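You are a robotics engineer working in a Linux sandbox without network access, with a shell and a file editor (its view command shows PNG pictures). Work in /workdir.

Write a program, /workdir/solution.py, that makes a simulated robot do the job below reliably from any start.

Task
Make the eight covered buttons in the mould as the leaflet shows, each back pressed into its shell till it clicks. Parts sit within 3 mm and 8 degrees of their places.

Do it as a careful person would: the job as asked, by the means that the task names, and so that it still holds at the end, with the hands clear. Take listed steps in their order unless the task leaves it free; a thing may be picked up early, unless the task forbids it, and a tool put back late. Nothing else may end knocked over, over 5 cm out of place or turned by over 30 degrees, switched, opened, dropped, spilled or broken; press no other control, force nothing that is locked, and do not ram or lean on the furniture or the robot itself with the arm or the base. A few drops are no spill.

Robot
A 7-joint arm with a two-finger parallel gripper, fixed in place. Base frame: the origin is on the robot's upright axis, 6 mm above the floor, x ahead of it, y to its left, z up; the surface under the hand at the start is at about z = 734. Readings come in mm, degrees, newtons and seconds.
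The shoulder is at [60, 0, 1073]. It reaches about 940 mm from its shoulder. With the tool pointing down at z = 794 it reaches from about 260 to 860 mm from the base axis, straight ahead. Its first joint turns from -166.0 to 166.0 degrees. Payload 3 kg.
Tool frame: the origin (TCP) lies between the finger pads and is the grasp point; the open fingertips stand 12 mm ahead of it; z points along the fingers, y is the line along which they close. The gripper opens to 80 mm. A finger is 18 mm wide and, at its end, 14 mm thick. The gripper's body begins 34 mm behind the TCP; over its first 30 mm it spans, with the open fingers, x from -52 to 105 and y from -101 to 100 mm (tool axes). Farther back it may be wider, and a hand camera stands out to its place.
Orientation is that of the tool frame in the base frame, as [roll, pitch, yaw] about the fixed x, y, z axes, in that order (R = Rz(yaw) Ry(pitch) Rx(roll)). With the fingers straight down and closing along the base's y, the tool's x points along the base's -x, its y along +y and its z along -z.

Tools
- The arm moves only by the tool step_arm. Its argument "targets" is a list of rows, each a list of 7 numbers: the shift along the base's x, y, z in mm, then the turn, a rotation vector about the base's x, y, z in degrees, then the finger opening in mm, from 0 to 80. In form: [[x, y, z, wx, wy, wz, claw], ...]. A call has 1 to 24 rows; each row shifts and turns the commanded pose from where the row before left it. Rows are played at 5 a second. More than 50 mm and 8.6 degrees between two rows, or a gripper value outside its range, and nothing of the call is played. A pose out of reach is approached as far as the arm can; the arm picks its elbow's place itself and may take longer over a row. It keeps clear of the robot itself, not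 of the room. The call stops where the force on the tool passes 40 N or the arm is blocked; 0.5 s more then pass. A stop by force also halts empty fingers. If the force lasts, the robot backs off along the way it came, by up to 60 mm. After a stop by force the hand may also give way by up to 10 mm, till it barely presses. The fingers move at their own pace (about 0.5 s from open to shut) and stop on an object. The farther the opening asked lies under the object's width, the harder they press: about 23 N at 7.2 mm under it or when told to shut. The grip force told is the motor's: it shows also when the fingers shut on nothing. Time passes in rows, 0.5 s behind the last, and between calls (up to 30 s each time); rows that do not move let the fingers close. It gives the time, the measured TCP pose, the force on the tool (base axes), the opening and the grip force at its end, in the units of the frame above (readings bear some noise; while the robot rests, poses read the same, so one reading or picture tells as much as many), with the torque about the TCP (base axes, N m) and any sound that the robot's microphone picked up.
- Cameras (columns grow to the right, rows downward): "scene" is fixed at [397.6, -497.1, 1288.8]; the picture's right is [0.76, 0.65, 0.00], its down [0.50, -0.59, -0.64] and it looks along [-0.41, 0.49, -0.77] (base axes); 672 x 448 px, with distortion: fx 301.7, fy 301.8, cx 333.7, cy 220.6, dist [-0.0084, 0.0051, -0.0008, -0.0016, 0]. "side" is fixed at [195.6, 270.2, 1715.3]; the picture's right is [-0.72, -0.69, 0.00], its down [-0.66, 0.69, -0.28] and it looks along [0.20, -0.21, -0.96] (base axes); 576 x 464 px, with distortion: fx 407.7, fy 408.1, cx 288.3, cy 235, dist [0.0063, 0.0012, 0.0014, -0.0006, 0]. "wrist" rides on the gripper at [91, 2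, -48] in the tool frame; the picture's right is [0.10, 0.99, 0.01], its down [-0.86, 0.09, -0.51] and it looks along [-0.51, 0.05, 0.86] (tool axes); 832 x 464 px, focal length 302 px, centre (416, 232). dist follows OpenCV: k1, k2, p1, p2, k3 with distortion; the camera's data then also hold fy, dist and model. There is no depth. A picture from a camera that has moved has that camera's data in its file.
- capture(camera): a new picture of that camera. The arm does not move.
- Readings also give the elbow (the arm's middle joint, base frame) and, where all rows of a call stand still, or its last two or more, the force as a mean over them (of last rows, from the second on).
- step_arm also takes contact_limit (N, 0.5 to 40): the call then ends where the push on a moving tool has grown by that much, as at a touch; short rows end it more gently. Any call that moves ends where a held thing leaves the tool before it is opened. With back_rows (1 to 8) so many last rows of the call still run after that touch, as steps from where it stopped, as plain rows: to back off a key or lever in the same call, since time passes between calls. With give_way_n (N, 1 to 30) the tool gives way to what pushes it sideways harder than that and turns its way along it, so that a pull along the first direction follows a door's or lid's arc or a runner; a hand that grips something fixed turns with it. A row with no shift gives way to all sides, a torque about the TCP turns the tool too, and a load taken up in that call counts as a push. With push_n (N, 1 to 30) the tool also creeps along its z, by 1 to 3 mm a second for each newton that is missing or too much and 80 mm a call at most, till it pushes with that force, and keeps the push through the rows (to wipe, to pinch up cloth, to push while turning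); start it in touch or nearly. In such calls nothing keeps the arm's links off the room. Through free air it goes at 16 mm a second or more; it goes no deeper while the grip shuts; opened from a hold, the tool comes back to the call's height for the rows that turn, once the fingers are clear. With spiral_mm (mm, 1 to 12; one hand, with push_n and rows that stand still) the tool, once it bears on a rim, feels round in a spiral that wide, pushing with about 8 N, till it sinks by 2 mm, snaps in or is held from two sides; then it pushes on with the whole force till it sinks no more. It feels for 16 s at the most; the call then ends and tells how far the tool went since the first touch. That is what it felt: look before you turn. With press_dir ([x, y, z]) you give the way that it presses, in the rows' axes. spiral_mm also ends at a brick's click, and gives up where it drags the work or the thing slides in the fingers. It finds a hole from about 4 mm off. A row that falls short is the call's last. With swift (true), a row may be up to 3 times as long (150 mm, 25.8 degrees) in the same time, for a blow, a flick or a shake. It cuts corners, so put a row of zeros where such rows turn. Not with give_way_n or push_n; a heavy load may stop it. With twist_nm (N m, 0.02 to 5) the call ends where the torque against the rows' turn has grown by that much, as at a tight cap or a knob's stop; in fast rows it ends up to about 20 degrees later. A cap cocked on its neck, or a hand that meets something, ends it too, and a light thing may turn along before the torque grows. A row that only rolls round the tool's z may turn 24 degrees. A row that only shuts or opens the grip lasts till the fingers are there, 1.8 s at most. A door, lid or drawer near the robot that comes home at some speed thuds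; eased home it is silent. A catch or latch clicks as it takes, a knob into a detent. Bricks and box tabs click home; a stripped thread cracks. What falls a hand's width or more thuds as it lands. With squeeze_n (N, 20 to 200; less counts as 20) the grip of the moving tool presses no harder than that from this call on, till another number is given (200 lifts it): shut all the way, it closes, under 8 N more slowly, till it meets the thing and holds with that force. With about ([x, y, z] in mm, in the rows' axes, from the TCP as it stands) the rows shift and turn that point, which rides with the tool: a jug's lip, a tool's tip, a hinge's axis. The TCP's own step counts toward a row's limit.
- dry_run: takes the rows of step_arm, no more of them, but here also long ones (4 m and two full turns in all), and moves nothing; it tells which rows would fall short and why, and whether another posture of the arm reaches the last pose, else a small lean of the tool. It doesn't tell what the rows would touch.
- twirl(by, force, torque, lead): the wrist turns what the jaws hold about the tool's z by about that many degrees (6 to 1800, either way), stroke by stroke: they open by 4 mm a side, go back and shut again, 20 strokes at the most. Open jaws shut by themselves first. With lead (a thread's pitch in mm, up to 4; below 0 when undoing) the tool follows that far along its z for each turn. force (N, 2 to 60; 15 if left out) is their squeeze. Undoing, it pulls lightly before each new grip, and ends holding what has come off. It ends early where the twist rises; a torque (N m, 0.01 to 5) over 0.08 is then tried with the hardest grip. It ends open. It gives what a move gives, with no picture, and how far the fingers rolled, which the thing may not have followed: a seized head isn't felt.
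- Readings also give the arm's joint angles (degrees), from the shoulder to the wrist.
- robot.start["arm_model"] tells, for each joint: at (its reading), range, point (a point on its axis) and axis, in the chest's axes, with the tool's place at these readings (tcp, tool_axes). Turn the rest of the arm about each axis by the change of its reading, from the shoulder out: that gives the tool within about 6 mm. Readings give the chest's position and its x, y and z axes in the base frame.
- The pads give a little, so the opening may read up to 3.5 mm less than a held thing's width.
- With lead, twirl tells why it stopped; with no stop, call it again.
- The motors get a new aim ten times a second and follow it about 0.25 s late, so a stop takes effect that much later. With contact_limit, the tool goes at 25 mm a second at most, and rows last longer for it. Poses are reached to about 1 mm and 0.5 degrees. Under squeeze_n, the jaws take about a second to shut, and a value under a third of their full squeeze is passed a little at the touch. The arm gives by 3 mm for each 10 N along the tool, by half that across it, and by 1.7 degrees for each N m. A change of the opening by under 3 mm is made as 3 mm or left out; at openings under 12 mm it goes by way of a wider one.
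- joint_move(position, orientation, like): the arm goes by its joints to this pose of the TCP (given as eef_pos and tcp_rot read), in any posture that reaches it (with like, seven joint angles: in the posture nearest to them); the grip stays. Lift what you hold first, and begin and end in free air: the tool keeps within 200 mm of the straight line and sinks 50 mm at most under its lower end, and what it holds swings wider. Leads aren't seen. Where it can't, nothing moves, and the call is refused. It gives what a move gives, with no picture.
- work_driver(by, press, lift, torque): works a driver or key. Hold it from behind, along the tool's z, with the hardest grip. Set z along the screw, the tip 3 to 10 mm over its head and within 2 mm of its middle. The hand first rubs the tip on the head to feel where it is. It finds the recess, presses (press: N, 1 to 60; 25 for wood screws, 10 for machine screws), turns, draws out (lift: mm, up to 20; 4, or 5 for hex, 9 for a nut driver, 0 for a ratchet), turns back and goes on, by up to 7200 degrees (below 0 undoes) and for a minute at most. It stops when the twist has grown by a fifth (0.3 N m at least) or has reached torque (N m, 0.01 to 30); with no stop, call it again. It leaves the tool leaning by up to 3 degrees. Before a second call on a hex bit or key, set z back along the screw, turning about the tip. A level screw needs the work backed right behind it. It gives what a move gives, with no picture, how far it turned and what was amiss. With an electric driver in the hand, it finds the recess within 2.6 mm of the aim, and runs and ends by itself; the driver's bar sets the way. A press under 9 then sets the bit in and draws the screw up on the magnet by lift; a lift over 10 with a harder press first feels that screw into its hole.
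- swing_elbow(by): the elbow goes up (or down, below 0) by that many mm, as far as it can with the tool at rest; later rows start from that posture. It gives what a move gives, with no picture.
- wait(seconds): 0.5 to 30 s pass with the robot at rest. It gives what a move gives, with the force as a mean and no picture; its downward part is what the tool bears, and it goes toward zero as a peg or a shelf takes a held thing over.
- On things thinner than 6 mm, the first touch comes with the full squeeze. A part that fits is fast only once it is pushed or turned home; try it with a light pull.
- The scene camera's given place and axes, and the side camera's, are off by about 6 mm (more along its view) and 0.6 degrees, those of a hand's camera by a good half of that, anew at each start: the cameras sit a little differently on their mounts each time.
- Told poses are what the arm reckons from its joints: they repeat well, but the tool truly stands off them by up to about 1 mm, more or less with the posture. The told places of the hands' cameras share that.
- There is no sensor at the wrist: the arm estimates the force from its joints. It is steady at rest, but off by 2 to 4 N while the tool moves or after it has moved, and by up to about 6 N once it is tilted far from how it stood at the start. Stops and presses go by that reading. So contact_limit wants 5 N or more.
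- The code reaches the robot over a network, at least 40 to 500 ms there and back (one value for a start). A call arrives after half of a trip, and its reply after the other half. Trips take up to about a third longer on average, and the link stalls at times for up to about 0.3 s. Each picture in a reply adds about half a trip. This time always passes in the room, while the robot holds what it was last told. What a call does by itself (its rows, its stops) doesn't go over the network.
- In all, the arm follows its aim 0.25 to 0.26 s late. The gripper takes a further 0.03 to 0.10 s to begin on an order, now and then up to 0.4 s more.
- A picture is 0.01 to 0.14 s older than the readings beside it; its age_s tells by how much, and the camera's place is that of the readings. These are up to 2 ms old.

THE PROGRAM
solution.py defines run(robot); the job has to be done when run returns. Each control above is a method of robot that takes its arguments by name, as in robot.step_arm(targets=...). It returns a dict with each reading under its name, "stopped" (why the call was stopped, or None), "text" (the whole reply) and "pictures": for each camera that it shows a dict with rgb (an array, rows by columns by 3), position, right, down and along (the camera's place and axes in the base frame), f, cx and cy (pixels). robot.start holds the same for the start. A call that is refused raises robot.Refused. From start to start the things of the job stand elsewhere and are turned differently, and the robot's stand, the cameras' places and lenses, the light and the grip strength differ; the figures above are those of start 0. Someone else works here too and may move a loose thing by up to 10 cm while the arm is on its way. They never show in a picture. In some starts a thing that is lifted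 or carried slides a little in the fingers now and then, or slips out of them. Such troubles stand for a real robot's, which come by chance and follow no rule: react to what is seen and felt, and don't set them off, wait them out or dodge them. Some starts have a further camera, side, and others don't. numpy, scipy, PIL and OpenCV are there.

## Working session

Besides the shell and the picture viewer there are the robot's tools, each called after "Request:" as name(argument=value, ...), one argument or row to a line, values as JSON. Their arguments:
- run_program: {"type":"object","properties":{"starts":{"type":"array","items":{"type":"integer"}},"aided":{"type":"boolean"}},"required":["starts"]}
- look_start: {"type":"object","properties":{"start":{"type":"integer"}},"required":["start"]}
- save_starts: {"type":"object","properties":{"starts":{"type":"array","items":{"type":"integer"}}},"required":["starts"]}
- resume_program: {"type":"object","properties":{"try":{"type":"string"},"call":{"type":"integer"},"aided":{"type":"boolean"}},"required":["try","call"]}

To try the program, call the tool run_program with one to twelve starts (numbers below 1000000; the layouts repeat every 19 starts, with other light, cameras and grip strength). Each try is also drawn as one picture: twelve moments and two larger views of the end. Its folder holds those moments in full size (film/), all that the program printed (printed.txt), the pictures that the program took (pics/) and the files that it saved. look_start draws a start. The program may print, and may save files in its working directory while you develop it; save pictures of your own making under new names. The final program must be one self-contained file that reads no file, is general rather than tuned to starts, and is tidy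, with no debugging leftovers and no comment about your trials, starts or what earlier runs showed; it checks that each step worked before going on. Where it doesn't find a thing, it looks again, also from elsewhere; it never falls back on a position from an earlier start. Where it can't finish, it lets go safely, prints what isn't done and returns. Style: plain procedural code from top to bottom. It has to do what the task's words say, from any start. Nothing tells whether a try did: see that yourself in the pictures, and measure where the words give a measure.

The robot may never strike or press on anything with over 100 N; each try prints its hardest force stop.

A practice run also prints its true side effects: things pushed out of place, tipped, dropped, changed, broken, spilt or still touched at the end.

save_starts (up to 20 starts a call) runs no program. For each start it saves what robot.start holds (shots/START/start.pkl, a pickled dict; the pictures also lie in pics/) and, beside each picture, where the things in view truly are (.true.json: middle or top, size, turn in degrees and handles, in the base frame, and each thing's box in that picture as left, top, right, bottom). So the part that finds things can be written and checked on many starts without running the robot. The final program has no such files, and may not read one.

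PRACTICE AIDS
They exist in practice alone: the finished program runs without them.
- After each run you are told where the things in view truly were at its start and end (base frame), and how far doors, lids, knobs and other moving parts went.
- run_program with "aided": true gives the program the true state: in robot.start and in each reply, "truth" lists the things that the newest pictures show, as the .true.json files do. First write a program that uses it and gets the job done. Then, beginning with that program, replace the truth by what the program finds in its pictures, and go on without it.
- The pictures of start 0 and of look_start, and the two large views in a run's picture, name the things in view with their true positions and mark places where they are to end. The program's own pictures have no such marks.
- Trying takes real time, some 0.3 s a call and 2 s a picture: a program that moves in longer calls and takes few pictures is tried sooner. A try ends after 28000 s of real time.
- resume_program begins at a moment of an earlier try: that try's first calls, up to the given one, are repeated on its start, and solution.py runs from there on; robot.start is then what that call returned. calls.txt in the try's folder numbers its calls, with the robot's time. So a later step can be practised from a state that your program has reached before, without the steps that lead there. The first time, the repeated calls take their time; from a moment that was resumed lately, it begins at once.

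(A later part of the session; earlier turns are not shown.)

```bash
cd /workdir && wc -l src/*.py && cat build.sh && cat debug.txt && cat src/a_head.py && cat src/b_mould.py
```

```text
  172 src/a_head.py
  108 src/b_mould.py
  256 src/c_parts.py
   86 src/d_arm.py
  146 src/e_room.py
   73 src/f_setup.py
  260 src/g_work.py
   34 src/z_run.py
 1135 total
cd /workdir; cat src/[a-z]_*.py debug.txt > solution.py; python3 -c "import solution"; python3 lint.py solution.py


import pickle
KEPT = [0]
def log(*a):
    with open('log.txt', 'a') as f:
        print(round(ARM['reading']['time']), *a, file=f)
def keep(reply):
    KEPT[0] += 1
    pic = reply['pictures']['wrist']
    pickle.dump(dict(pic=dict(pic, rgb=cv2.imencode('.png', pic['rgb'])[1]), reading={k: v for k, v in ARM['reading'].items() if k not in ('pictures', 'truth')}, truth=reply.get('truth'),
                     world={k: v for k, v in WORLD.items() if k != 'room'}), open(f'v{KEPT[0]}.pkl', 'wb'))
    log('   picture', KEPT[0])
np.set_printoptions(precision=2, suppress=True, linewidth=200, legacy='1.25')
"""Covered buttons: eight shells go into the mould, then a back is pressed into each till it clicks."""
import cv2
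import numpy as np
from scipy import ndimage as ndi
from scipy.optimize import least_squares
from scipy.spatial.transform import Rotation as Rot

# The kit's proportions in mm; its scale is measured. The mould's u axis runs across it, away from
# the robot, and its v axis along it.
KINDS = ('shell', 'back')
SIZES = ('large', 'medium', 'small')
COUNT = (3, 3, 2)
RADIUS = dict(shell=np.array([19.0, 16.0, 13.0]), back=np.array([17.0, 14.0, 11.0]))
HEIGHT = dict(shell=11.0, back=14.5)
PITCH, MOULD_HEIGHT, WELL_DEPTH = 58.0, 20.0, 6.0
WELL_UV = np.array([(u, v) for u in (-.5, .5) for v in (-1.5, -.5, .5, 1.5)]) * PITCH

SHOULDER = np.array([60.0, 0.0, 1073.0])
WRIST = 207.0         # the wrist lies this far behind the TCP
TIP = 12.0            # the fingertips stand this far ahead of the TCP
HOVER = 68.0          # the TCP's height over the table between places
SURVEY = 215.0        # and for pictures of the whole table
SURVEY_SHIFTS = (0.0, -30.0, 25.0)    # when these are taken again, it is from a little aside
WORK_AREA = (300.0, 450.0)            # parts are looked for this far from the mould's middle, in u and v
ROUGH_TOP = 760.0     # rough height of the work, only for aiming the first pictures
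TRIES = 7             # grips spent on one step before the next is taken up
UP = np.array([0.0, 0.0, 1.0])
CIRCLE = np.array([(np.cos(a), np.sin(a), 0) for a in np.radians(range(0, 360, 15))])

ARM = {}              # commanded pose and last reading
WORLD = {}            # what has been measured: camera correction, mould, parts, obstacles


# ---------------------------------------------------------------- geometry

def wrap(angle, period=360.0):
    return (angle + period / 2) % period - period / 2


def bearing(p):
    return np.degrees(np.arctan2(p[1], p[0]))


def heading(deg):
    a = np.radians(deg)
    return np.stack([np.cos(a), np.sin(a), 0 * a], -1)


def turned(yaw):
    return Rot.from_euler('z', yaw, degrees=True).as_matrix()


def tool_axes(yaw, pitch=0.0):
    """Fingers down, the camera looking along yaw; pitch leans the wrist away from the camera."""
    return Rot.from_euler('yz', [pitch, yaw], degrees=True).as_matrix() @ np.diag([-1.0, 1.0, -1.0])


def lattice(xs, ys, zs=(0.0,)):
    return np.stack(np.meshgrid(xs, ys, zs, indexing='ij'), -1).reshape(-1, 3).astype(float)


def apart(p, q):
    return np.linalg.norm((np.asarray(p) - q)[..., :2], axis=-1)


def from_mould(u, v, h=0.0):
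    """Base-frame point at (u, v) from the mould's middle and h above the table."""
    return WORLD['foot'] + WORLD['axes'] @ [u, v, h]


def to_mould(points):
    return (points - WORLD['foot']) @ WORLD['axes']


def set_mould(top, yaw, scale):
    WORLD.update(foot=top - UP * MOULD_HEIGHT * scale, yaw=yaw, axes=turned(yaw), scale=scale)


def off_mould(points, half=(PITCH, 2 * PITCH)):
    """Level distance from the mould's outline, below zero inside it."""
    d = abs(to_mould(points)[..., :2]) - WORLD['scale'] * np.array(half)
    return np.linalg.norm(np.maximum(d, 0), axis=-1) + np.minimum(d.max(-1), 0)


def off_mould_and_tabs(points):
    return np.minimum(off_mould(points), off_mould(points, (11, 2 * PITCH + 15)))


def on_table(place):
    return off_mould_and_tabs(place) > 4 and (abs(to_mould(place)[:2]) < WORK_AREA).all()


def behind_mould(view, points, margin=1.0):
    ray = view['pos'] - points
    rise = WORLD['foot'][2] + MOULD_HEIGHT * WORLD['scale'] - points[..., 2:]
    return (rise[..., 0] > 4) & (off_mould(points + ray * rise / ray[..., 2:]) < margin)


def at_home(kind, well):
    """A part as it sits in this well. A part's place is the middle of its foot, its lean a rotation vector."""
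    height = MOULD_HEIGHT - WELL_DEPTH + (7 if kind == 'back' else 0)
    return dict(kind=kind, size=WORLD['well_sizes'][well], at=from_mould(*WORLD['scale'] * np.r_[WELL_UV[well], height]),
                yaw=WORLD['yaw'] + 90, lean=np.zeros(3))


def seated():
    return [at_home(kind, well) for well, count in enumerate(WORLD['filled']) for kind in KINDS[:count]]


def radius_of(part):
    return WORLD['scale'] * RADIUS[part['kind']][part['size']]


def axes_of(part):
    return Rot.from_rotvec(part['lean'], degrees=True).as_matrix()


def is_overturned(part):
    return np.linalg.norm(part['lean']) > 90


def on_part(part, points):
    """Points given from the part's foot in its own axes and at the kit's nominal scale, in the base frame."""
    return part['at'] + WORLD['scale'] * points @ axes_of(part).T


def name_of(part):
    return f"{SIZES[part['size']]} {part['kind']}"


# ---------------------------------------------------------------- pictures

def make_view(picture, reading):
    u, _, vt = np.linalg.svd(np.array([picture['right'], picture['down'], picture['along']], float).T)
    view = dict(rgb=picture['rgb'].astype(np.float32), f=picture['f'], pos=np.array(picture['position'], float),
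                R=u @ vt, c=np.array([picture['cx'], picture['cy']]) - .5)
    view['told'] = view['pos'], view['R']
    view = corrected(view, WORLD['camera'])
    view['clear'] = np.zeros(view['rgb'].shape[:2], np.float32)
    view['clear'][3:-3, 3:-3] = 1
    axes = Rot.from_euler('xyz', reading['tcp_rot'], degrees=True).as_matrix()
    half = reading['opening'] / 2
    finger = np.r_[lattice((-9, 9), (half - 1, half + 17), [TIP - 1]), lattice((-14, 14), (half - 1, half + 31), (-18, -34))]
    for piece in (finger, finger * [1, -1, 1], lattice((-30, 30), (-100, 100), (-32, -45))):
        corners = project(view, reading['eef_pos'] + piece @ axes.T)
        cv2.fillConvexPoly(view['clear'], cv2.convexHull(corners.astype(np.int32)), 0)
    soft = cv2.GaussianBlur(np.log(view['rgb'] + 60), (0, 0), .8)
    gy, gx = np.gradient(soft, axis=(0, 1))
    view['slope'] = np.sqrt((gx * gx + gy * gy).mean(2))
    peak = cv2.dilate(view['slope'], np.ones((5, 5))) + .012
    view['edges'] = np.dstack([(gx * gx - gy * gy).mean(2) / peak ** 2, 2 * (gx * gy).mean(2) / peak ** 2, view['clear']])
    return view


def corrected(view, camera):
    pos, axes = view['told']
    return dict(view, pos=pos + axes @ camera[:3], R=axes @ Rot.from_rotvec(camera[3:6], degrees=True).as_matrix())


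def project(view, points):
    q = (points - view['pos']) @ view['R']
    return np.clip(q[..., :2] / np.maximum(q[..., 2:], 1e-3) * view['f'] + view['c'], -1e4, 1e4)


def sample(view, points, layer='rgb'):
    """Values of a picture layer at a 2-D array of base-frame points."""
    return cv2.remap(view[layer], project(view, points).astype(np.float32), None, cv2.INTER_LINEAR)


def level_grid(centre, half, step):
    span = np.arange(-half, half + step / 2, step)
    return centre + lattice(span, span).reshape(len(span), len(span), 3)


# ---------------------------------------------------------------- the mould

def spot_mould(view):
    """Finds the two rows of four dark wells in one picture, or returns None."""
    ahead = view['pos'] + 250 * heading(bearing(view['R'][:, 2]))
    grid = level_grid(np.r_[ahead[:2], ROUGH_TOP], 520, 1.5)
    grey = sample(view, grid).mean(2)
    ratio = grey / (cv2.morphologyEx(grey, cv2.MORPH_CLOSE, np.ones((35, 35))) + 1)
    spots, radii = [], []
    for level in (.62, .74, .84):
        for contour in cv2.findContours((ratio < level).astype(np.uint8), cv2.RETR_LIST, cv2.CHAIN_APPROX_NONE)[0]:
            area = cv2.contourArea(contour)
            (col, row), r = cv2.minEnclosingCircle(contour)
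            if 6 < r < 20 and area > .72 * np.pi * r * r and ratio[int(row), int(col)] < level:
                spot = complex(*(grid[0, 0, :2] + 1.5 * np.array([row, col])))
                if all(abs(spot - other) > 10 for other in spots):
                    spots.append(spot)
                    radii.append(1.5 * np.sqrt(area / np.pi))
    spots, radii, wells = np.array(spots), np.array(radii), WELL_UV @ [1, 1j]
    guesses = [first + (wells - wells[k]) * (second - first) / (1j * PITCH)
               for first in spots for second in spots[abs(abs(spots - first) / PITCH - 1) < .3] for k in (0, 2, 5)]
    fits = []
    for guess in guesses:
        gap = abs(guess[:, None] - spots)
        hit, found = gap.min(1) < 8, spots[gap.argmin(1)]
        if hit.sum() >= 6 and hit.reshape(2, 4).any(0).all():
            turn, middle = np.linalg.lstsq(np.c_[wells, np.ones(8)][hit], found[hit], rcond=None)[0]
            miss = abs(middle + wells * turn - found)[hit].mean()
            if miss < 2 and (turn / middle).real > 0:
                fits.append(dict(score=hit.sum() - miss, top=np.array([middle.real, middle.imag, ROUGH_TOP]), hit=hit,
                                 scale=abs(turn), yaw=np.degrees(np.angle(turn)), radii=radii[gap.argmin(1)] / abs(turn),
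                                 pixels=project(view, np.c_[found.real, found.imag, np.full(8, ROUGH_TOP)])))
    return max(fits, key=lambda fit: fit['score'], default=None)


def mould_edges():
    """Points on the outline and the wells of the mould's top, their normals, and which are outline."""
    rows = [(side * PITCH, v, 0, side, 0, 0, 1) for side in (-1, 1) for v in np.linspace(-110, 110, 80)]
    rows += [(u, side * 2 * PITCH, 0, 0, side, 0, 1) for side in (-1, 1) for u in np.linspace(-54, 54, 50) if abs(u) > 20]
    for (u, v), size in zip(WELL_UV, WORLD['well_sizes']):
        rows += [(*([u, v, -1.7] + (RADIUS['shell'][size] + .4) * d), *-d, 0) for d in heading(np.arange(0, 360, 7.5))]
    rows = np.array(rows)
    return rows[:, :3], rows[:, 3:6], rows[:, 6] > 0


def find_steps(view, pixels, normals, reach):
    """The strongest bright-to-dark step along each normal, and where one was found."""
    grey = (view['rgb'].mean(2) + view['rgb'][..., 2]) / 2
    along = np.arange(-reach - 1, reach + 1.01, .25)
    lines = pixels[:, None] + along[:, None] * normals[:, None]
    across = (normals[:, ::-1] * [1, -1])[:, None]
    profile = sum(ndi.map_coordinates(grey, (lines + k * across).transpose(2, 0, 1)[::-1], order=1) for k in (-1, 0, 1)) / 3
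    fall = -4 * ndi.gaussian_filter1d(profile, 2.4, axis=1, order=1)
    k = fall[:, 4:-4].argmax(1) + 4
    a, b, c = (fall[np.arange(len(k)), k + j] for j in (-1, 0, 1))
    shift = along[k] + .25 * np.clip(.5 * (a - c) / np.minimum(a - 2 * b + c, -1e-6), -1, 1)
    clear = ndi.map_coordinates(view['clear'], lines.transpose(2, 0, 1)[::-1], order=0).all(1)
    return pixels + shift[:, None] * normals, clear & (b > 3) & (k > 4) & (k < len(along) - 5)


def calibrate(views, touched=None):
    """Fits the hand camera's seat and the mould's pose and scale to several pictures together; False if they disagree."""
    spots = [view['mould'] for view in views if view['mould']]
    if len(spots) < 2:
        return False
    radii = np.ma.median(np.ma.array([spot['radii'] for spot in spots], mask=[~spot['hit'] for spot in spots]), axis=0)
    WORLD['well_sizes'] = np.repeat(range(3), COUNT)[np.argsort(np.argsort(-radii.filled(radii.mean())))]
    points, normals, outer = mould_edges()

    def placed(x, local):
        return x[6:9] + x[10] * local @ Rot.from_euler('xyz', x[[11, 12, 9]], degrees=True).as_matrix().T

    def priors(x):
        return np.r_[x[:3] / 4, x[3:6] / .5, x[11:13] / .1, x[13] / .3, 0 if touched is None else (x[8] - touched) * 300]

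    def well_misses(x):
        wells = placed(x, np.c_[WELL_UV, np.full(8, -1.5)])
        return np.concatenate([(project(corrected(view, x), wells) - view['mould']['pixels'])[view['mould']['hit']].ravel()
                               for view in views if view['mould']] + [priors(x)])

    def edge_misses(x, seen):
        at = placed(x, points)
        return np.concatenate([((project(corrected(view, x), at[ok]) - steps) * across).sum(1) + x[13]
                               for view, ok, steps, across in seen] + [priors(x)])

    x = np.r_[np.zeros(6), spots[0]['top'], spots[0]['yaw'], spots[0]['scale'], 0, 0, 0]
    x = least_squares(well_misses, x, loss='soft_l1', x_scale='jac').x
    for reach in (4, 2):
        seen = []
        at, out = placed(x, points), normals @ turned(x[9]).T
        for view in (corrected(view, x) for view in views):
            pixels, ray = project(view, at), at - view['pos']
            across = (project(view, at + .1 * np.cross(UP, out)) - pixels)[:, ::-1] * [-1, 1]
            across /= np.linalg.norm(across, axis=1, keepdims=True) + 1e-9
            steps, ok = find_steps(view, pixels, across, reach)
            slant = (ray * out).sum(1) / -ray[:, 2]
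            ok &= (slant > .02) & (outer | (slant < .9))
            seen.append((view, ok, steps[ok], across[ok]))
        fit = least_squares(edge_misses, x, args=(seen,), loss='soft_l1', f_scale=.5, x_scale='jac')
        x = fit.x
    log('calibration', np.round(x, 2), len(fit.fun), np.median(abs(fit.fun)).round(2))
    if len(fit.fun) < 200 or np.median(abs(fit.fun)) > .8:
        return False
    WORLD['camera'] = x[:6]
    set_mould(x[6:9], x[9], x[10])
    return True
```

```bash
cd /workdir && cat src/c_parts.py
```

```text
# ---------------------------------------------------------------- the parts

def along_edges(view, field, points, tangents):
    """How clearly these samples of a picture's edge layer show an edge along each tangent (0 to 1)."""
    run = (project(view, points + .1 * tangents) - project(view, points)) @ [1, 1j]
    across = ((1j * run / (abs(run) + 1e-9)) ** 2).astype(np.complex64)
    return np.sqrt(np.clip(field[..., 0] * across.real + field[..., 1] * across.imag, 0, 1))


def edge_support(view, points, tangents):
    """How clearly the picture shows an edge along each tangent, and whether the point is in sight."""
    field = sample(view, points, 'edges')
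    seen = (field[..., 2] > .99) & ~behind_mould(view, points)
    return along_edges(view, field, points, tangents) * seen, seen


def round_edges(view, part):
    """The arcs that a part shows to this camera: points from its foot, and tangents."""
    radius, axes = RADIUS[part['kind']][part['size']], axes_of(part)
    ray = (view['pos'] - part['at']) @ axes
    slant = apart(ray, 0) / (abs(ray[2]) + 1e-6)
    if is_overturned(part):
        face, far_face = (2.8, .2) if ray[2] > 0 else (.2, 2.8)
        arcs = [(radius - .2, far_face, -75, 76, 7.5), (radius - .2, face, 105, 256, 7.5), (radius, 1.5, 90, 271, 180)]
    elif part['kind'] == 'back':
        arcs = [(radius, 3.7, 0, 360, 7.5)] if slant < 1.15 else [(radius - .2, 3.6, 0, 360, 7.5), (radius - .4, .7, -75, 76, 7.5)]
    elif slant < .45:
        arcs = [(radius / 2 + .15, 6.0, 0, 360, 12), (radius - .1, 5.0, -80, 81, 10), (radius - .1, 10.1, 90, 271, 10)]
    else:
        arcs = [(radius / 2 + .15, 6.0, 0, 360, 12), (radius - 1.7, 1.5, -70, 71, 10),
                (radius - .3, 10.1, 105, 256, 12.5), (radius - 1.8, 10.7, 90, 271, 12)]
    rows = np.array([(r, h, bearing(ray) + a) for r, h, first, last, step in arcs for a in np.arange(first, last, step)])
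    return on_part(part, rows[:, :1] * heading(rows[:, 2]) + rows[:, 1:2] * UP) - part['at'], heading(rows[:, 2] + 90) @ axes.T


def match(views, part, places):
    """How well the pictures show the part at each of these places (0 to 1)."""
    total, count = 0, 0
    for view in views:
        points, tangents = round_edges(view, part)
        support, seen = edge_support(view, places[:, None] + points, tangents)
        total, count = total + support.mean(1), count + seen.mean(1)
    return total / np.maximum(count, .45)


def settle(views, part, reach=3.0):
    """The part moved, by up to reach, to where it fits the pictures best."""
    for half, step in ((reach, .75), (.6, .15)):
        places = level_grid(part['at'], half, step).reshape(-1, 3)
        score = match(views, part, places)
        part = dict(part, at=places[score.argmax()], score=score.max())
    return part


def with_shank(views, part):
    """The part with the direction of its shank, a plate with round corners and a hole, and how clearly that shows."""
    if part['kind'] == 'shell':
        return dict(part, yaw=0.0, shank=0.0)
    yaws, axes = np.arange(0, 180, 2.0), axes_of(part)
    profile = [(s * 6, h, 90 - s * 90) for s in (-1, 1) for h in np.arange(3.5, 11.6)]
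    profile += [(x, 14.5, 90) for x in np.arange(-3, 3.1)] + [(x, 2.9, -90) for x in np.arange(-5.5, 6)]
    profile += [(3 * np.sign(90 - a) + 3 * heading(a)[0], 11.5 + 3 * heading(a)[1], a) for a in (22, 45, 68, 112, 135, 158)]
    rim = len(profile)
    profile += [(2 * heading(a)[0], 9.3 + 2 * heading(a)[1], a) for a in range(0, 360, 45)]
    x, h, angle = np.array(profile).T[..., None]
    along, across = heading(yaws)[:, None], heading(yaws + 90)[:, None]
    out = np.cos(np.radians(angle)) * along + np.sin(np.radians(angle)) * UP
    total, count = 0, 1e-6
    for view in views:
        ray = (view['pos'] - part['at']) @ axes
        front, end = across * np.sign(across @ ray)[..., None], along * np.sign(along @ ray)[..., None]
        lines = [(x * along + h * UP + 2 * front, np.cross(out, across), True),
                 (x * along + h * UP - 2 * front, np.cross(out, across), (out @ ray > 0) & (np.arange(len(x)) < rim)),
                 (6 * end + 2.9 * UP + np.arange(-1.5, 2)[:, None] * across, across, True)]
        for points, tangents, shown in lines:
            support, seen = edge_support(view, on_part(part, points), tangents @ axes.T)
            weight = shown * np.linalg.norm(np.cross(tangents, ray), axis=-1) / (ray @ ray)
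            total, count = total + (support * weight).sum(1), count + (seen * weight).sum(1)
    best = (total - .3 * count).argmax()
    return dict(part, yaw=yaws[best], shank=total[best] / count[best])


def colours_round(views, middle, spokes):
    """The colours that the pictures show at the ends of these spokes, where they are in sight."""
    points = (middle + spokes)[None]
    return np.concatenate([sample(view, points)[edge_support(view, points, spokes)[1]] for view in views]) + 1


def table_round(views, part):
    """How much of the part's surroundings has the table's colour (0 to 1)."""
    colours = colours_round(views, part['at'] + 4 * UP, (radius_of(part) + 9) * CIRCLE)
    to_table, to_white = (np.log(colours / WORLD[name]).std(1) for name in ('table', 'white'))
    return (to_table < to_white).sum() / max(len(colours), 1)


def looks_like(views, part):
    """A shell has a pale middle in a coloured or dark ring; a back is bare metal."""
    centre = on_part(part, (6 if part['kind'] == 'shell' else 3) * UP)
    colours = [colours_round(views, centre, share * radius_of(part) * CIRCLE @ axes_of(part).T) for share in (.3, .72)]
    if not all(map(len, colours)):
        return False
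    middle, ring = (np.median(seen, axis=0) / WORLD['white'] for seen in colours)
    part['dbg'] = np.round([middle.min() / ring.min(), ring.min() / ring.max(), ring.min(), table_round(views, part)], 2)
    if part['kind'] == 'shell':
        return middle.min() > 1.6 * ring.min()
    return middle.min() < 1.3 * ring.min() and ring.min() > max(.8 * ring.max(), .3)


def ring_map(view, grid, step):
    """For each cell, how well a circle of any part's size is seen round it, and how much of that is in sight."""
    field = sample(view, grid, 'edges')
    gx, gy = np.gradient(cv2.GaussianBlur(np.log(sample(view, grid) + 60), (0, 0), .8), axis=(0, 1))
    peak = (cv2.dilate(np.sqrt((gx * gx + gy * gy).mean(2)), np.ones((3, 3))) + .012) ** 2
    seen = (field[..., 2] > .99).astype(np.float32)
    twice_cos, twice_sin = (gx * gx - gy * gy).mean(2) / peak * seen, 2 * (gx * gy).mean(2) / peak * seen
    offset = level_grid(np.zeros(3), 22 * step, step) @ [1, 1j, 0]
    best = 0
    for radius in WORLD['scale'] * np.r_[RADIUS['shell'] / 2, RADIUS['back']]:
        ring = np.maximum(1 - abs(abs(offset) - radius) / step, 0)
        ring = ring / ring.sum() * np.exp(2j * np.angle(offset))
        best = np.maximum(best, cv2.filter2D(twice_cos, -1, ring.real) + cv2.filter2D(twice_sin, -1, ring.imag))
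    return best * seen, seen


def ring_peaks(views, centre, half):
    """The places over the table, level with centre and within half of it, that have something round about them; the best first."""
    grid = level_grid(centre, half, 1.0)
    total, count = np.sum([ring_map(view, grid, 1.0) for view in views], axis=0)
    rings = total / np.maximum(count, min(len(views), 2))
    peaks = (rings > .1) & (rings == cv2.dilate(rings, np.ones((15, 15))))
    return [place for place in grid[peaks][np.argsort(-rings[peaks])] if on_table(place)][:50]


def find_parts(views):
    """All shells and backs that stand on the table."""
    parts = []
    for place in ring_peaks(views, WORLD['foot'] + 4.2 * UP, 480):
        guess = dict(at=at_height(place, WORLD['foot'][2]), lean=np.zeros(3))
        fits = [settle(views, dict(guess, kind=kind, size=size), 3.0) for kind in KINDS for size in range(3)]
        fits = [fit for fit in fits if fit['score'] > .44 and looks_like(views, fit)]
        if fits and (off_mould(place) < 40 or table_round(views, fits[0]) > .6):
            parts.append(max(fits, key=lambda fit: fit['score']))
    parts.sort(key=lambda part: -part['score'])
    parts = [part for k, part in enumerate(parts) if all(apart(part['at'], other['at']) > 18 for other in parts[:k])]
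    return [with_shank(views, part) for part in parts]


# ---------------------------------------------------------------- parts that have fallen

def half_sphere(count):
    """That many upward directions, evenly spread."""
    z = (np.arange(count) + .5) / count
    return np.sqrt(1 - z * z)[:, None] * heading(137.5 * np.arange(count)) + z[:, None] * UP


def floor_under(points):
    """The height over the table that a loose part cannot be below at these places."""
    floor = np.where(off_mould(points) < -1.5, MOULD_HEIGHT, 0)
    for well, count in enumerate(WORLD['filled']):
        shell = at_home('shell', well)
        reach, height = ((1.5, -WELL_DEPTH), (0, 0), (-1.5, 4.5))[count]
        floor[apart(points, shell['at']) < radius_of(shell) + reach] = MOULD_HEIGHT + height
    return WORLD['scale'] * floor


def find_circles(views, centre, radius):
    """Middles and axes of the circles, at any height and leaning by up to 50 degrees, that the pictures show best near centre."""
    step, margin = 1.25, 16
    cells = np.arange(-72 - margin, 73 + margin) * step
    box = at_height(centre, WORLD['foot'][2]) + lattice(cells, cells, np.arange(40) * step).reshape(-1, 40, 3)
    directions, axes = half_sphere(60), half_sphere(200)[128:]
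    support = np.zeros((len(directions), len(box), 40 + 2 * margin), np.uint8)
    for view in views:
        field = sample(view, box, 'edges')
        field *= ((field[..., 2] > .99) & ~behind_mould(view, box))[..., None]
        for layer, direction in zip(support, directions):
            layer[:, margin:-margin] += (200 / len(views) * along_edges(view, field, box[:, 12:13], direction)).astype(np.uint8)
    support[:, :, margin:-margin] *= to_mould(box)[..., 2] > floor_under(box) - 2
    support = support.reshape(len(directions), len(cells), len(cells), -1)
    best, best_axis = np.zeros((2, 145, 145, 40), np.uint16)
    for k, axis in enumerate(axes):
        spokes = heading(np.arange(0, 360, 10)) @ axes_of(dict(lean=lean_toward(axis))).T
        votes = np.zeros_like(best)
        for spoke in spokes:
            x, y, z = np.round(margin + radius * spoke / step).astype(int)
            votes += support[abs(directions @ np.cross(axis, spoke)).argmax(), x:x + 145, y:y + 145, z:z + 40]
        best_axis[votes > best] = k
        best = np.maximum(best, votes)
    peaks = best == ndi.maximum_filter(best, 7)
    middles = box.reshape(len(cells), len(cells), 40, 3)[margin:-margin, margin:-margin]
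    order = np.argsort(best[peaks])[::-1][:40]
    return zip(middles[peaks][order], axes[best_axis[peaks][order]])


def lean_toward(axis):
    return np.degrees(np.arccos(axis[2])) * heading(bearing(axis) + 90)


def settle_leaning(views, part):
    """The part moved and tipped a little, to where it fits the pictures best. It keeps these for a later look."""
    steps = np.arange(-2, 3)
    for size in (1.2, .8, .4):
        places, fits = part['at'] + .8 * size * lattice(steps, steps, steps), []
        for tip in Rot.from_rotvec(4 * size * lattice(steps, steps) @ axes_of(part).T, degrees=True):
            fit = dict(part, lean=lean_toward(tip.apply(axes_of(part)[:, 2])))
            score = match(views, fit, places)
            fits.append(dict(fit, at=places[score.argmax()], score=score.max()))
        part = max(fits, key=lambda fit: fit['score'])
    fits = [with_shank(views, fit) for fit in (part, settle(views, dict(part, lean=np.zeros(3))))]
    return dict(max(fits, key=lambda fit: fit['score'] + fit['shank']), views=views)


def can_lie_so(views, part):
    """Whether a fit rests on what is below it, is no part already known, and shows the rest of the part as it should."""
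    radius = RADIUS[part['kind']][part['size']]
    underside = [(radius / 2, 0), (radius - 1.7, 1.5) if part['kind'] == 'shell' else (radius, 0)]
    points = on_part(part, np.concatenate([r * CIRCLE + h * UP for r, h in underside]))
    gap = (to_mould(points)[:, 2] - floor_under(points)).min()
    part['gap'] = gap
    known = [apart(other['at'], part['at']) < 12 for other in WORLD['parts']]
    known += [apart(other['at'], part['at']) < 10 for other in seated() if other['kind'] == 'back']
    known += [np.linalg.norm(other['at'] - part['at']) < 4.5 for other in seated() if other['kind'] == part['kind']]
    if any(known) or not -2.5 < gap < 7 or np.linalg.norm(part['lean']) > 50:
        return False
    return looks_like(views, part) if part['kind'] == 'shell' else part['shank'] > .3


def find_strays(views, part, centre):
    """Parts like this one that lie near centre at any height and slant, such as on the mould; the best fit first."""
    share, height = (.5, 6) if part['kind'] == 'shell' else (1, 3.7)
    fits = [settle_leaning(views, dict(part, at=middle - WORLD['scale'] * height * axis, lean=lean_toward(axis)))
            for middle, axis in find_circles(views, centre, share * radius_of(part))]
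    WORLD['fits'] = fits
    return sorted((fit for fit in fits if fit['score'] > .5 and can_lie_so(views, fit)), key=lambda fit: -fit['score'])


def settle_overturned(views, part, place, ways):
    """The best fit near place of a back that lies on its rim and its shank, with the shank pointing one of these ways."""
    radius = RADIUS['back'][part['size']]
    slope = np.arctan2(11, radius - 1.3)
    foot = at_height(place, WORLD['foot'][2] + WORLD['scale'] * (radius * np.sin(slope) + 3.3 * np.cos(slope)))
    fits = [settle(views, dict(part, at=foot, yaw=way, lean=(180 - np.degrees(slope)) * heading(way + 90)), 7.5) for way in ways]
    return dict(max(fits, key=lambda fit: fit['score']), views=views)


def find_overturned(views, part, centre):
    """Backs like this one that lie upside down on the table near centre; the best fit first."""
    fits = []
    for place in ring_peaks(views, at_height(centre, WORLD['foot'][2] + 10), 130):
        if all(apart(place, other['at']) > 22 for other in WORLD['parts']):
            fit = settle_overturned(views, part, place, range(0, 360, 15))
            fits.append(settle_overturned(views, part, fit['at'], fit['yaw'] + np.arange(-9, 10, 3)))
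    fits = [fit for fit in fits if fit['score'] > .41 and on_table(fit['at']) and table_round(views, fit) > .7]
    return sorted(fits, key=lambda fit: -fit['score'])
```

```bash
cd /workdir && cat src/d_arm.py src/e_room.py src/f_setup.py
```

```text
# ---------------------------------------------------------------- the arm

def take_reading(reading, share=1.0):
    """Draws the pose that is kept as the commanded one toward the measured one; a stop or a jolt resets the robot's."""
    slip = Rot.from_euler('xyz', reading['tcp_rot'], degrees=True) * Rot.from_matrix(ARM['axes'].T)
    ARM.update(reading=reading, at=ARM['at'] + share * (reading['eef_pos'] - ARM['at']),
               axes=Rot.from_rotvec(share * slip.as_rotvec()).as_matrix() @ ARM['axes'])


def wrist_yaw(at, yaw):
    """The yaw, unwound so that it lies in the wrist's range at that place."""
    return bearing(at) + 45 + wrap(yaw - bearing(at) - 45)


def hand_pose():
    """The commanded pose as [x, y, z, yaw, pitch]."""
    return np.r_[ARM['at'], bearing(ARM['axes'][:, 1]) - 90, np.degrees(np.arcsin(ARM['axes'][2, 0]))]


def poses_along(corners, step, turn):
    """Poses on the straight legs between these, at most step mm and turn degrees apart."""
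    corners = [np.r_[pose[:3], wrist_yaw(pose, pose[3]), pose[4]] for pose in corners]
    poses = []
    for a, b in zip(corners, corners[1:]):
        count = int(np.ceil(max(1, np.linalg.norm(b[:3] - a[:3]) / step - .05, np.linalg.norm(b[3:] - a[3:]) / turn)))
        poses += list(np.linspace(a, b, count + 1)[1:])
    return poses


def rows_through(corners, step, turn):
    """Rows that lead from the commanded pose through these poses, and where they end."""
    at, axes, rows = ARM['at'], ARM['axes'], []
    for pose in poses_along([hand_pose(), *corners], step, turn):
        shift = np.round(pose[:3] - at, 1)
        twist = np.round(Rot.from_matrix(tool_axes(*pose[3:]) @ axes.T).as_rotvec(degrees=True), 1)
        rows.append([*shift.tolist(), *twist.tolist(), ARM['claw']])
        at, axes = at + shift, Rot.from_rotvec(twist, degrees=True).as_matrix() @ axes
    return rows, at, axes


def move(robot, to=None, yaw=None, pitch=None, claw=None, step=40.0, rest=0, **options):
    """A straight move of the TCP in rows of at most step mm; what isn't given stays as it is."""
    now = hand_pose()
    pose = np.r_[now[:3] if to is None else to, now[3] if yaw is None else yaw, now[4] if pitch is None else pitch]
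    if claw is not None:
        ARM['claw'] = round(float(claw), 1)
    rows, ARM['at'], ARM['axes'] = rows_through([pose], step, 8.0)
    rows += [[0.0] * 6 + [ARM['claw']]] * rest
    for first in range(0, len(rows), 24):
        ARM['reading'] = reading = robot.step_arm(targets=rows[first:first + 24], **options)
        log('   move', np.round(pose, 1), ARM['claw'], 'e', np.round(reading['eef_pos'] - pose[:3], 1) if first + 24 >= len(rows) else '', reading['wrist_force'], reading['opening'], {k: v for k, v in reading.items() if k not in ('stopped', 'text', 'time', 'eef_pos', 'tcp_rot', 'wrist_force', 'ft_torque', 'opening', 'finger_force', 'joint angles', 'elbow', "joints allow a turn about the tool's z of", 'chest position', 'chest axes', 'truth', 'pictures', 'mean force')} or '', 'STOP ' + reading['stopped'] if reading['stopped'] else '')
        if reading['stopped']:
            take_reading(reading)
            return reading
    if 'foot' not in WORLD or pose[2] > WORLD['foot'][2] + HOVER - 5:
        take_reading(reading, 1.0 if np.linalg.norm(reading['eef_pos'] - ARM['at']) > 2.2 else .25)
    return reading


def in_reach(robot, corners):
    return 'would fall short' not in robot.dry_run(targets=rows_through(corners, 200.0, 60.0)[0][:24])['text']


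def at_height(place, z):
    return np.r_[place[:2], z]


def press_down(robot, lowest, force):
    """Creeps down till the hand pushes with that force, a click is heard or lowest is reached."""
    free, stops = move(robot, rest=2)['wrist_force'][2], 0
    while True:
        reading = move(robot, at_height(ARM['at'], max(ARM['at'][2] - 2, lowest)), step=1.0, rest=2)
        push, clicked = reading['wrist_force'][2] - free, any(word in str(reading.get('heard')) for word in ('snap', 'click'))
        stops += bool(reading['stopped'])
        firm = push > force or stops > 1
        if clicked or firm or 'left the tool' in str(reading['stopped']) or ARM['at'][2] < lowest + .2:
            log('pushed', round(push, 1))
            return dict(z=reading['eef_pos'][2], firm=firm, clicked=clicked)


def look(robot):
    reply = robot.capture(camera='wrist')
    keep(reply)
    return make_view(reply['pictures']['wrist'], ARM['reading'])


# ---------------------------------------------------------------- room for the hand

MAP_HALF, MAP_STEP = 620.0, 2.0
BODY = np.r_[lattice((-36, 36), np.linspace(-103, 103, 11), (-34, -110)), lattice([0], (-103, 103), (-34, -110)),
             lattice((-52, 60, 80, 100, 122), (-30, 0, 30), (-34, -70))]


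def map_room(views):
    """Maps the distance to whatever is neither bare table, mould nor part; all of that is taken to be tall."""
    grid = level_grid(WORLD['foot'], MAP_HALF, MAP_STEP)
    busy, seen = np.zeros(grid.shape[:2], bool), np.zeros(grid.shape[:2], bool)
    for view in views:
        clear = (sample(view, grid, 'clear') > .99) & (apart(grid, view['pos']) < 480)
        clear = ndi.binary_erosion(clear, iterations=3)
        busy |= clear & (sample(view, grid, 'slope') > .035) & ~behind_mould(view, grid, 8)
        seen |= clear
    busy &= off_mould_and_tabs(grid) > 20
    for part in WORLD['parts']:
        busy &= apart(grid, part['at']) > RADIUS[part['kind']][part['size']] + 24
    filled = ndi.distance_transform_edt(ndi.distance_transform_edt(seen & ~busy) < 26 / MAP_STEP) > 25 / MAP_STEP
    solid = ndi.distance_transform_edt(ndi.distance_transform_edt(filled) < 11 / MAP_STEP) < 11 / MAP_STEP
    WORLD['room'] = MAP_STEP * (ndi.distance_transform_edt(~solid) - ndi.distance_transform_edt(solid))


def room_at(points):
    cells = ((points - WORLD['foot'])[..., :2] + MAP_HALF) / MAP_STEP
    return ndi.map_coordinates(WORLD['room'], np.moveaxis(cells, -1, 0), order=1, mode='nearest')


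def body_at(pose):
    return pose[:3] + BODY @ tool_axes(*pose[3:]).T


def room_for(pose):
    return room_at(body_at(pose)).min()


def hovering(place, yaw, pitch=0.0):
    return np.r_[place[:2], WORLD['foot'][2] + HOVER, yaw, pitch]


def cramped(pose):
    """By how much the wrist is nearer to the shoulder than it can be with the elbow upright."""
    return max(330 - apart(pose[:3] - WRIST * tool_axes(*pose[3:])[:, 2], SHOULDER), 0)


def route(goal):
    """The poses on the way to goal: straight if there is room, else turning the hand in front of the mould."""
    start = hand_pose()
    room, cramp = np.transpose([(room_for(pose), cramped(pose)) for pose in [start] + poses_along([start, goal], 15.0, 8.0)])
    if min(room) >= min(20, room[0], room[-1]) - 1 and max(cramp) <= max(25, cramp[0], cramp[-1]) + 1:
        return [goal]
    hub = from_mould(-40, 0)
    return [hovering(hub, start[3]), hovering(hub, goal[3]), goal]


def alike(pose, other):
    return apart(pose[:3], other[:3]) < 6 and abs(wrap(pose[3:] - other[3:])).max() < 21


def travel(robot, goal, claw=None):
    """Goes to goal, slowly and feeling its way where the hand passes over other things; False if it was stopped."""
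    for pose in route(goal):
        tight = min(map(room_for, poses_along([hand_pose(), pose], 15.0, 8.0))) < 0
        if move(robot, pose[:3], *pose[3:], claw, step=25.0, **(dict(contact_limit=14) if tight else {}))['stopped']:
            return False
    return True


def rise(robot):
    """Straight up to the height for travel, also if a jolt stops the arm on the way."""
    for _ in range(4):
        if not move(robot, at_height(ARM['at'], WORLD['foot'][2] + HOVER), step=20.0)['stopped']:
            break


def lower(robot, to, step=5.0):
    """A slow move that ends at a touch; False if it did."""
    return not move(robot, to, step=step, rest=1, contact_limit=9)['stopped']


def straighten_arm(robot):
    """Work near the base can leave the arm twisted and short of range; this undoes that, high above the table."""
    joints = ARM['reading']['joint angles']
    if abs(joints[2]) < 70 and abs(joints[4]) < 60:
        return
    place = from_mould(0, 0, SURVEY)
    move(robot, at_height(ARM['at'], place[2]))
    move(robot, place, WORLD['yaw'], -8)
    try:
        take_reading(robot.joint_move(position=place.tolist(), orientation=[180, 0, wrap(WORLD['yaw'] + 180)],
                                      like=[bearing(place - SHOULDER), 10, 0, 140, 0, 40, 0]))
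        log('ELBOW', joints, ARM['reading']['joint angles'], hand_pose(), place, ARM['reading']['stopped'])
    except robot.Refused as reason:
        print('The arm keeps its posture:', reason)
    move(robot, from_mould(0, 0, HOVER), WORLD['yaw'], 0, step=25.0)


def finger_gap(pose, width, part):
    """The room that the open fingers have beside the other parts and the mould."""
    tips = pose[:3] + lattice((-9.5, 0, 9.5), np.linspace(-1, 1, 15) * (width / 2 + 17), [TIP]) @ tool_axes(*pose[3:]).T
    discs = [(other, radius_of(other)) for other in WORLD['parts']]
    if to_mould(tips)[:, 2].min() < WORLD['scale'] * MOULD_HEIGHT:
        gaps = [off_mould_and_tabs(tips).min()]
    else:
        gaps = []
        discs += [(other, radius_of(other) if other['kind'] == 'shell' else 6) for other in seated()]
    gaps += [apart(tips, other['at']).min() - radius for other, radius in discs
             if 10 < apart(other['at'], part['at']) < 90 and other['at'][2] + WORLD['scale'] * HEIGHT[other['kind']] > tips[:, 2].min()]
    return min(gaps + [20])


def plan_grasp(robot, part):
    """The reachable grasp with most room. It is direct if the part can go into the mould as it is then held."""
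    shell, stray, axis, now = part['kind'] == 'shell', 'views' in part, axes_of(part)[:, 2], hand_pose()
    grasps = []
    for skew, pitch, shift in lattice(np.arange(0, 360, 5), (0, -10, 12, 22, 32), (0, -3, 3)):
        yaw, off_flats = part['yaw'] + skew, 0 if shell else abs(wrap(skew, 180))
        twist = abs(wrap(yaw - bearing(part['at']) - 45))
        direct = pitch == 0 and shift == 0 and off_flats <= 15 and not stray
        width = 2 * radius_of(part) + 8 if shell else 12 + min(off_flats / 4, 9) + 3 * stray
        slant = abs(axis @ tool_axes(yaw, pitch))
        lift = 7.0 * WORLD['scale'] if stray else (2.5 if pitch else 4.5) if shell else (4.8 if pitch else 5.8)
        pose = np.r_[part['at'] + shift * heading(yaw) + (slant @ [9, 0, TIP] + lift) * axis, yaw, pitch]
        body, room, gap = body_at(pose), room_for(pose), finger_gap(pose, width, part)
        too_low = (to_mould(body)[:, 2] < np.where(off_mould(body) < 10, 44, 18)).any()
        if too_low or twist > 152 or cramped(pose) > 45 or room < -50 or gap < -6:
            continue
        cost = 10 * max(4 - gap, 0) ** 2 + .3 * max(10 - gap, 0) + .1 * max(12 - room, 0) ** 2 + .05 * max(40 - room, 0)
        cost += .03 * off_flats ** 2 if direct else 25 + 10 * np.sin(np.radians(2 * off_flats))
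        cost += slant @ [90 if stray else 30, 150, 0] + 3 * abs(shift) + .02 * twist + cramped(pose)
        cost += 6 * (off_mould(part['at'] - (radius_of(part) + 15) * heading(yaw)) < 0)
        cost += 50 * sum(alike(pose, failed) for failed in WORLD['failed']) - 20 * alike(pose, now)
        grasps.append(dict(pose=pose, width=width, direct=direct, cost=cost, gap=gap, room=room))
    grasps.sort(key=lambda grasp: grasp['cost'])
    while grasps:
        pose = grasps[0]['pose']
        beyond = pose + np.r_[8 * heading(bearing(pose)), 0, 0]
        if in_reach(robot, route(hovering(pose, *pose[3:])) + [pose, beyond]):
            log('plan', {k: np.round(v, 1) if k != 'direct' else v for k, v in grasps[0].items()})
            return grasps[0]
        log('   unreachable', pose)
        grasps = [grasp for grasp in grasps if grasp['pose'][4] != pose[4] or abs(wrap(grasp['pose'][3] - pose[3])) > 16]
    return None


# ---------------------------------------------------------------- getting to know the table

def find_mould(robot):
    """Swings over the table, high up, till the hand camera shows the mould; returns that view, or None."""
    glimpse = spot_mould(make_view(robot.start['pictures']['wrist'], robot.start))
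    azimuths = ([bearing(glimpse['top'])] if glimpse else []) + [15, -30, 55, -10, 35, -55, 80]
    for radius in (400, 500):
        for azimuth in azimuths:
            now = bearing(ARM['at'])
            for way in np.linspace(now, azimuth, int(abs(azimuth - now) / 40) + 2):
                move(robot, at_height(radius * heading(way), ROUGH_TOP + 320), way, 0, 80)
            view = look(robot)
            spot = spot_mould(view)
            if spot:
                set_mould(spot['top'], spot['yaw'], spot['scale'])
                return view
    return None


def survey(robot, shift):
    """Six overlapping pictures of the work place from above."""
    move(robot, from_mould(-40, 0, SURVEY), WORLD['yaw'], 8, 80)
    views = []
    for u, v, pitch in ((20, 0, 8), (20, 230, 8), (-100, 230, 20), (-100, 0, 20), (-100, -230, 20), (20, -230, 8)):
        move(robot, from_mould(u + shift, v + shift, SURVEY), WORLD['yaw'], pitch)
        views.append(look(robot))
    move(robot, from_mould(-40, 0, SURVEY), WORLD['yaw'], 0)
    return views


def measure_mould(robot, views):
    """Adds looks at the mould from four sides to these views, and touches its top; False if they disagree."""
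    views = [dict(view, mould=spot_mould(view)) for view in views]
    if not calibrate(views):
        return False
    for side in (-80, 0, 90, 170):
        move(robot, from_mould(0, 0, 85) + 15 * heading(WORLD['yaw'] + side), WORLD['yaw'] + side)
        view = look(robot)
        views.append(dict(view, mould=spot_mould(view)))
    if not calibrate(views):
        return False
    contact = from_mould(0, 0, MOULD_HEIGHT * WORLD['scale'] + TIP)
    move(robot, contact + 40 * UP, WORLD['yaw'] + 45, claw=0)
    lower(robot, contact + 6 * UP)
    touch = press_down(robot, contact[2] - 8, 4.5)
    rise(robot)
    log('touch', touch, touch['z'] - contact[2])
    return calibrate(views, touch['z'] - TIP if touch['firm'] else None)


def take_stock(views):
    """Lists the loose parts and maps the room round them."""
    for name, patch in (('white', level_grid(from_mould(0, 0, MOULD_HEIGHT), 6, 1.0)), ('table', level_grid(from_mould(-140, 0), 70, 5.0))):
        WORLD[name] = np.median(np.concatenate([sample(view, patch)[sample(view, patch, 'clear') > .99] for view in views]), axis=0)
    WORLD['parts'] = find_parts(views)
    for part in WORLD['parts']:
        log('stock', part['kind'], part['size'], part['at'], to_mould(part['at']).round(), part['yaw'], round(part['score'], 2), part['dbg'])
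    map_room(views)


def get_bearings(robot):
    """Finds and measures the mould, then the parts; False if the mould cannot be made out."""
    for shift in SURVEY_SHIFTS:
        first = find_mould(robot)
        if first:
            views = survey(robot, shift)
            if measure_mould(robot, [first] + views):
                take_stock([corrected(view, WORLD['camera']) for view in views])
                return True
            move(robot, at_height(ARM['at'], ROUGH_TOP + SURVEY))
    return False
```

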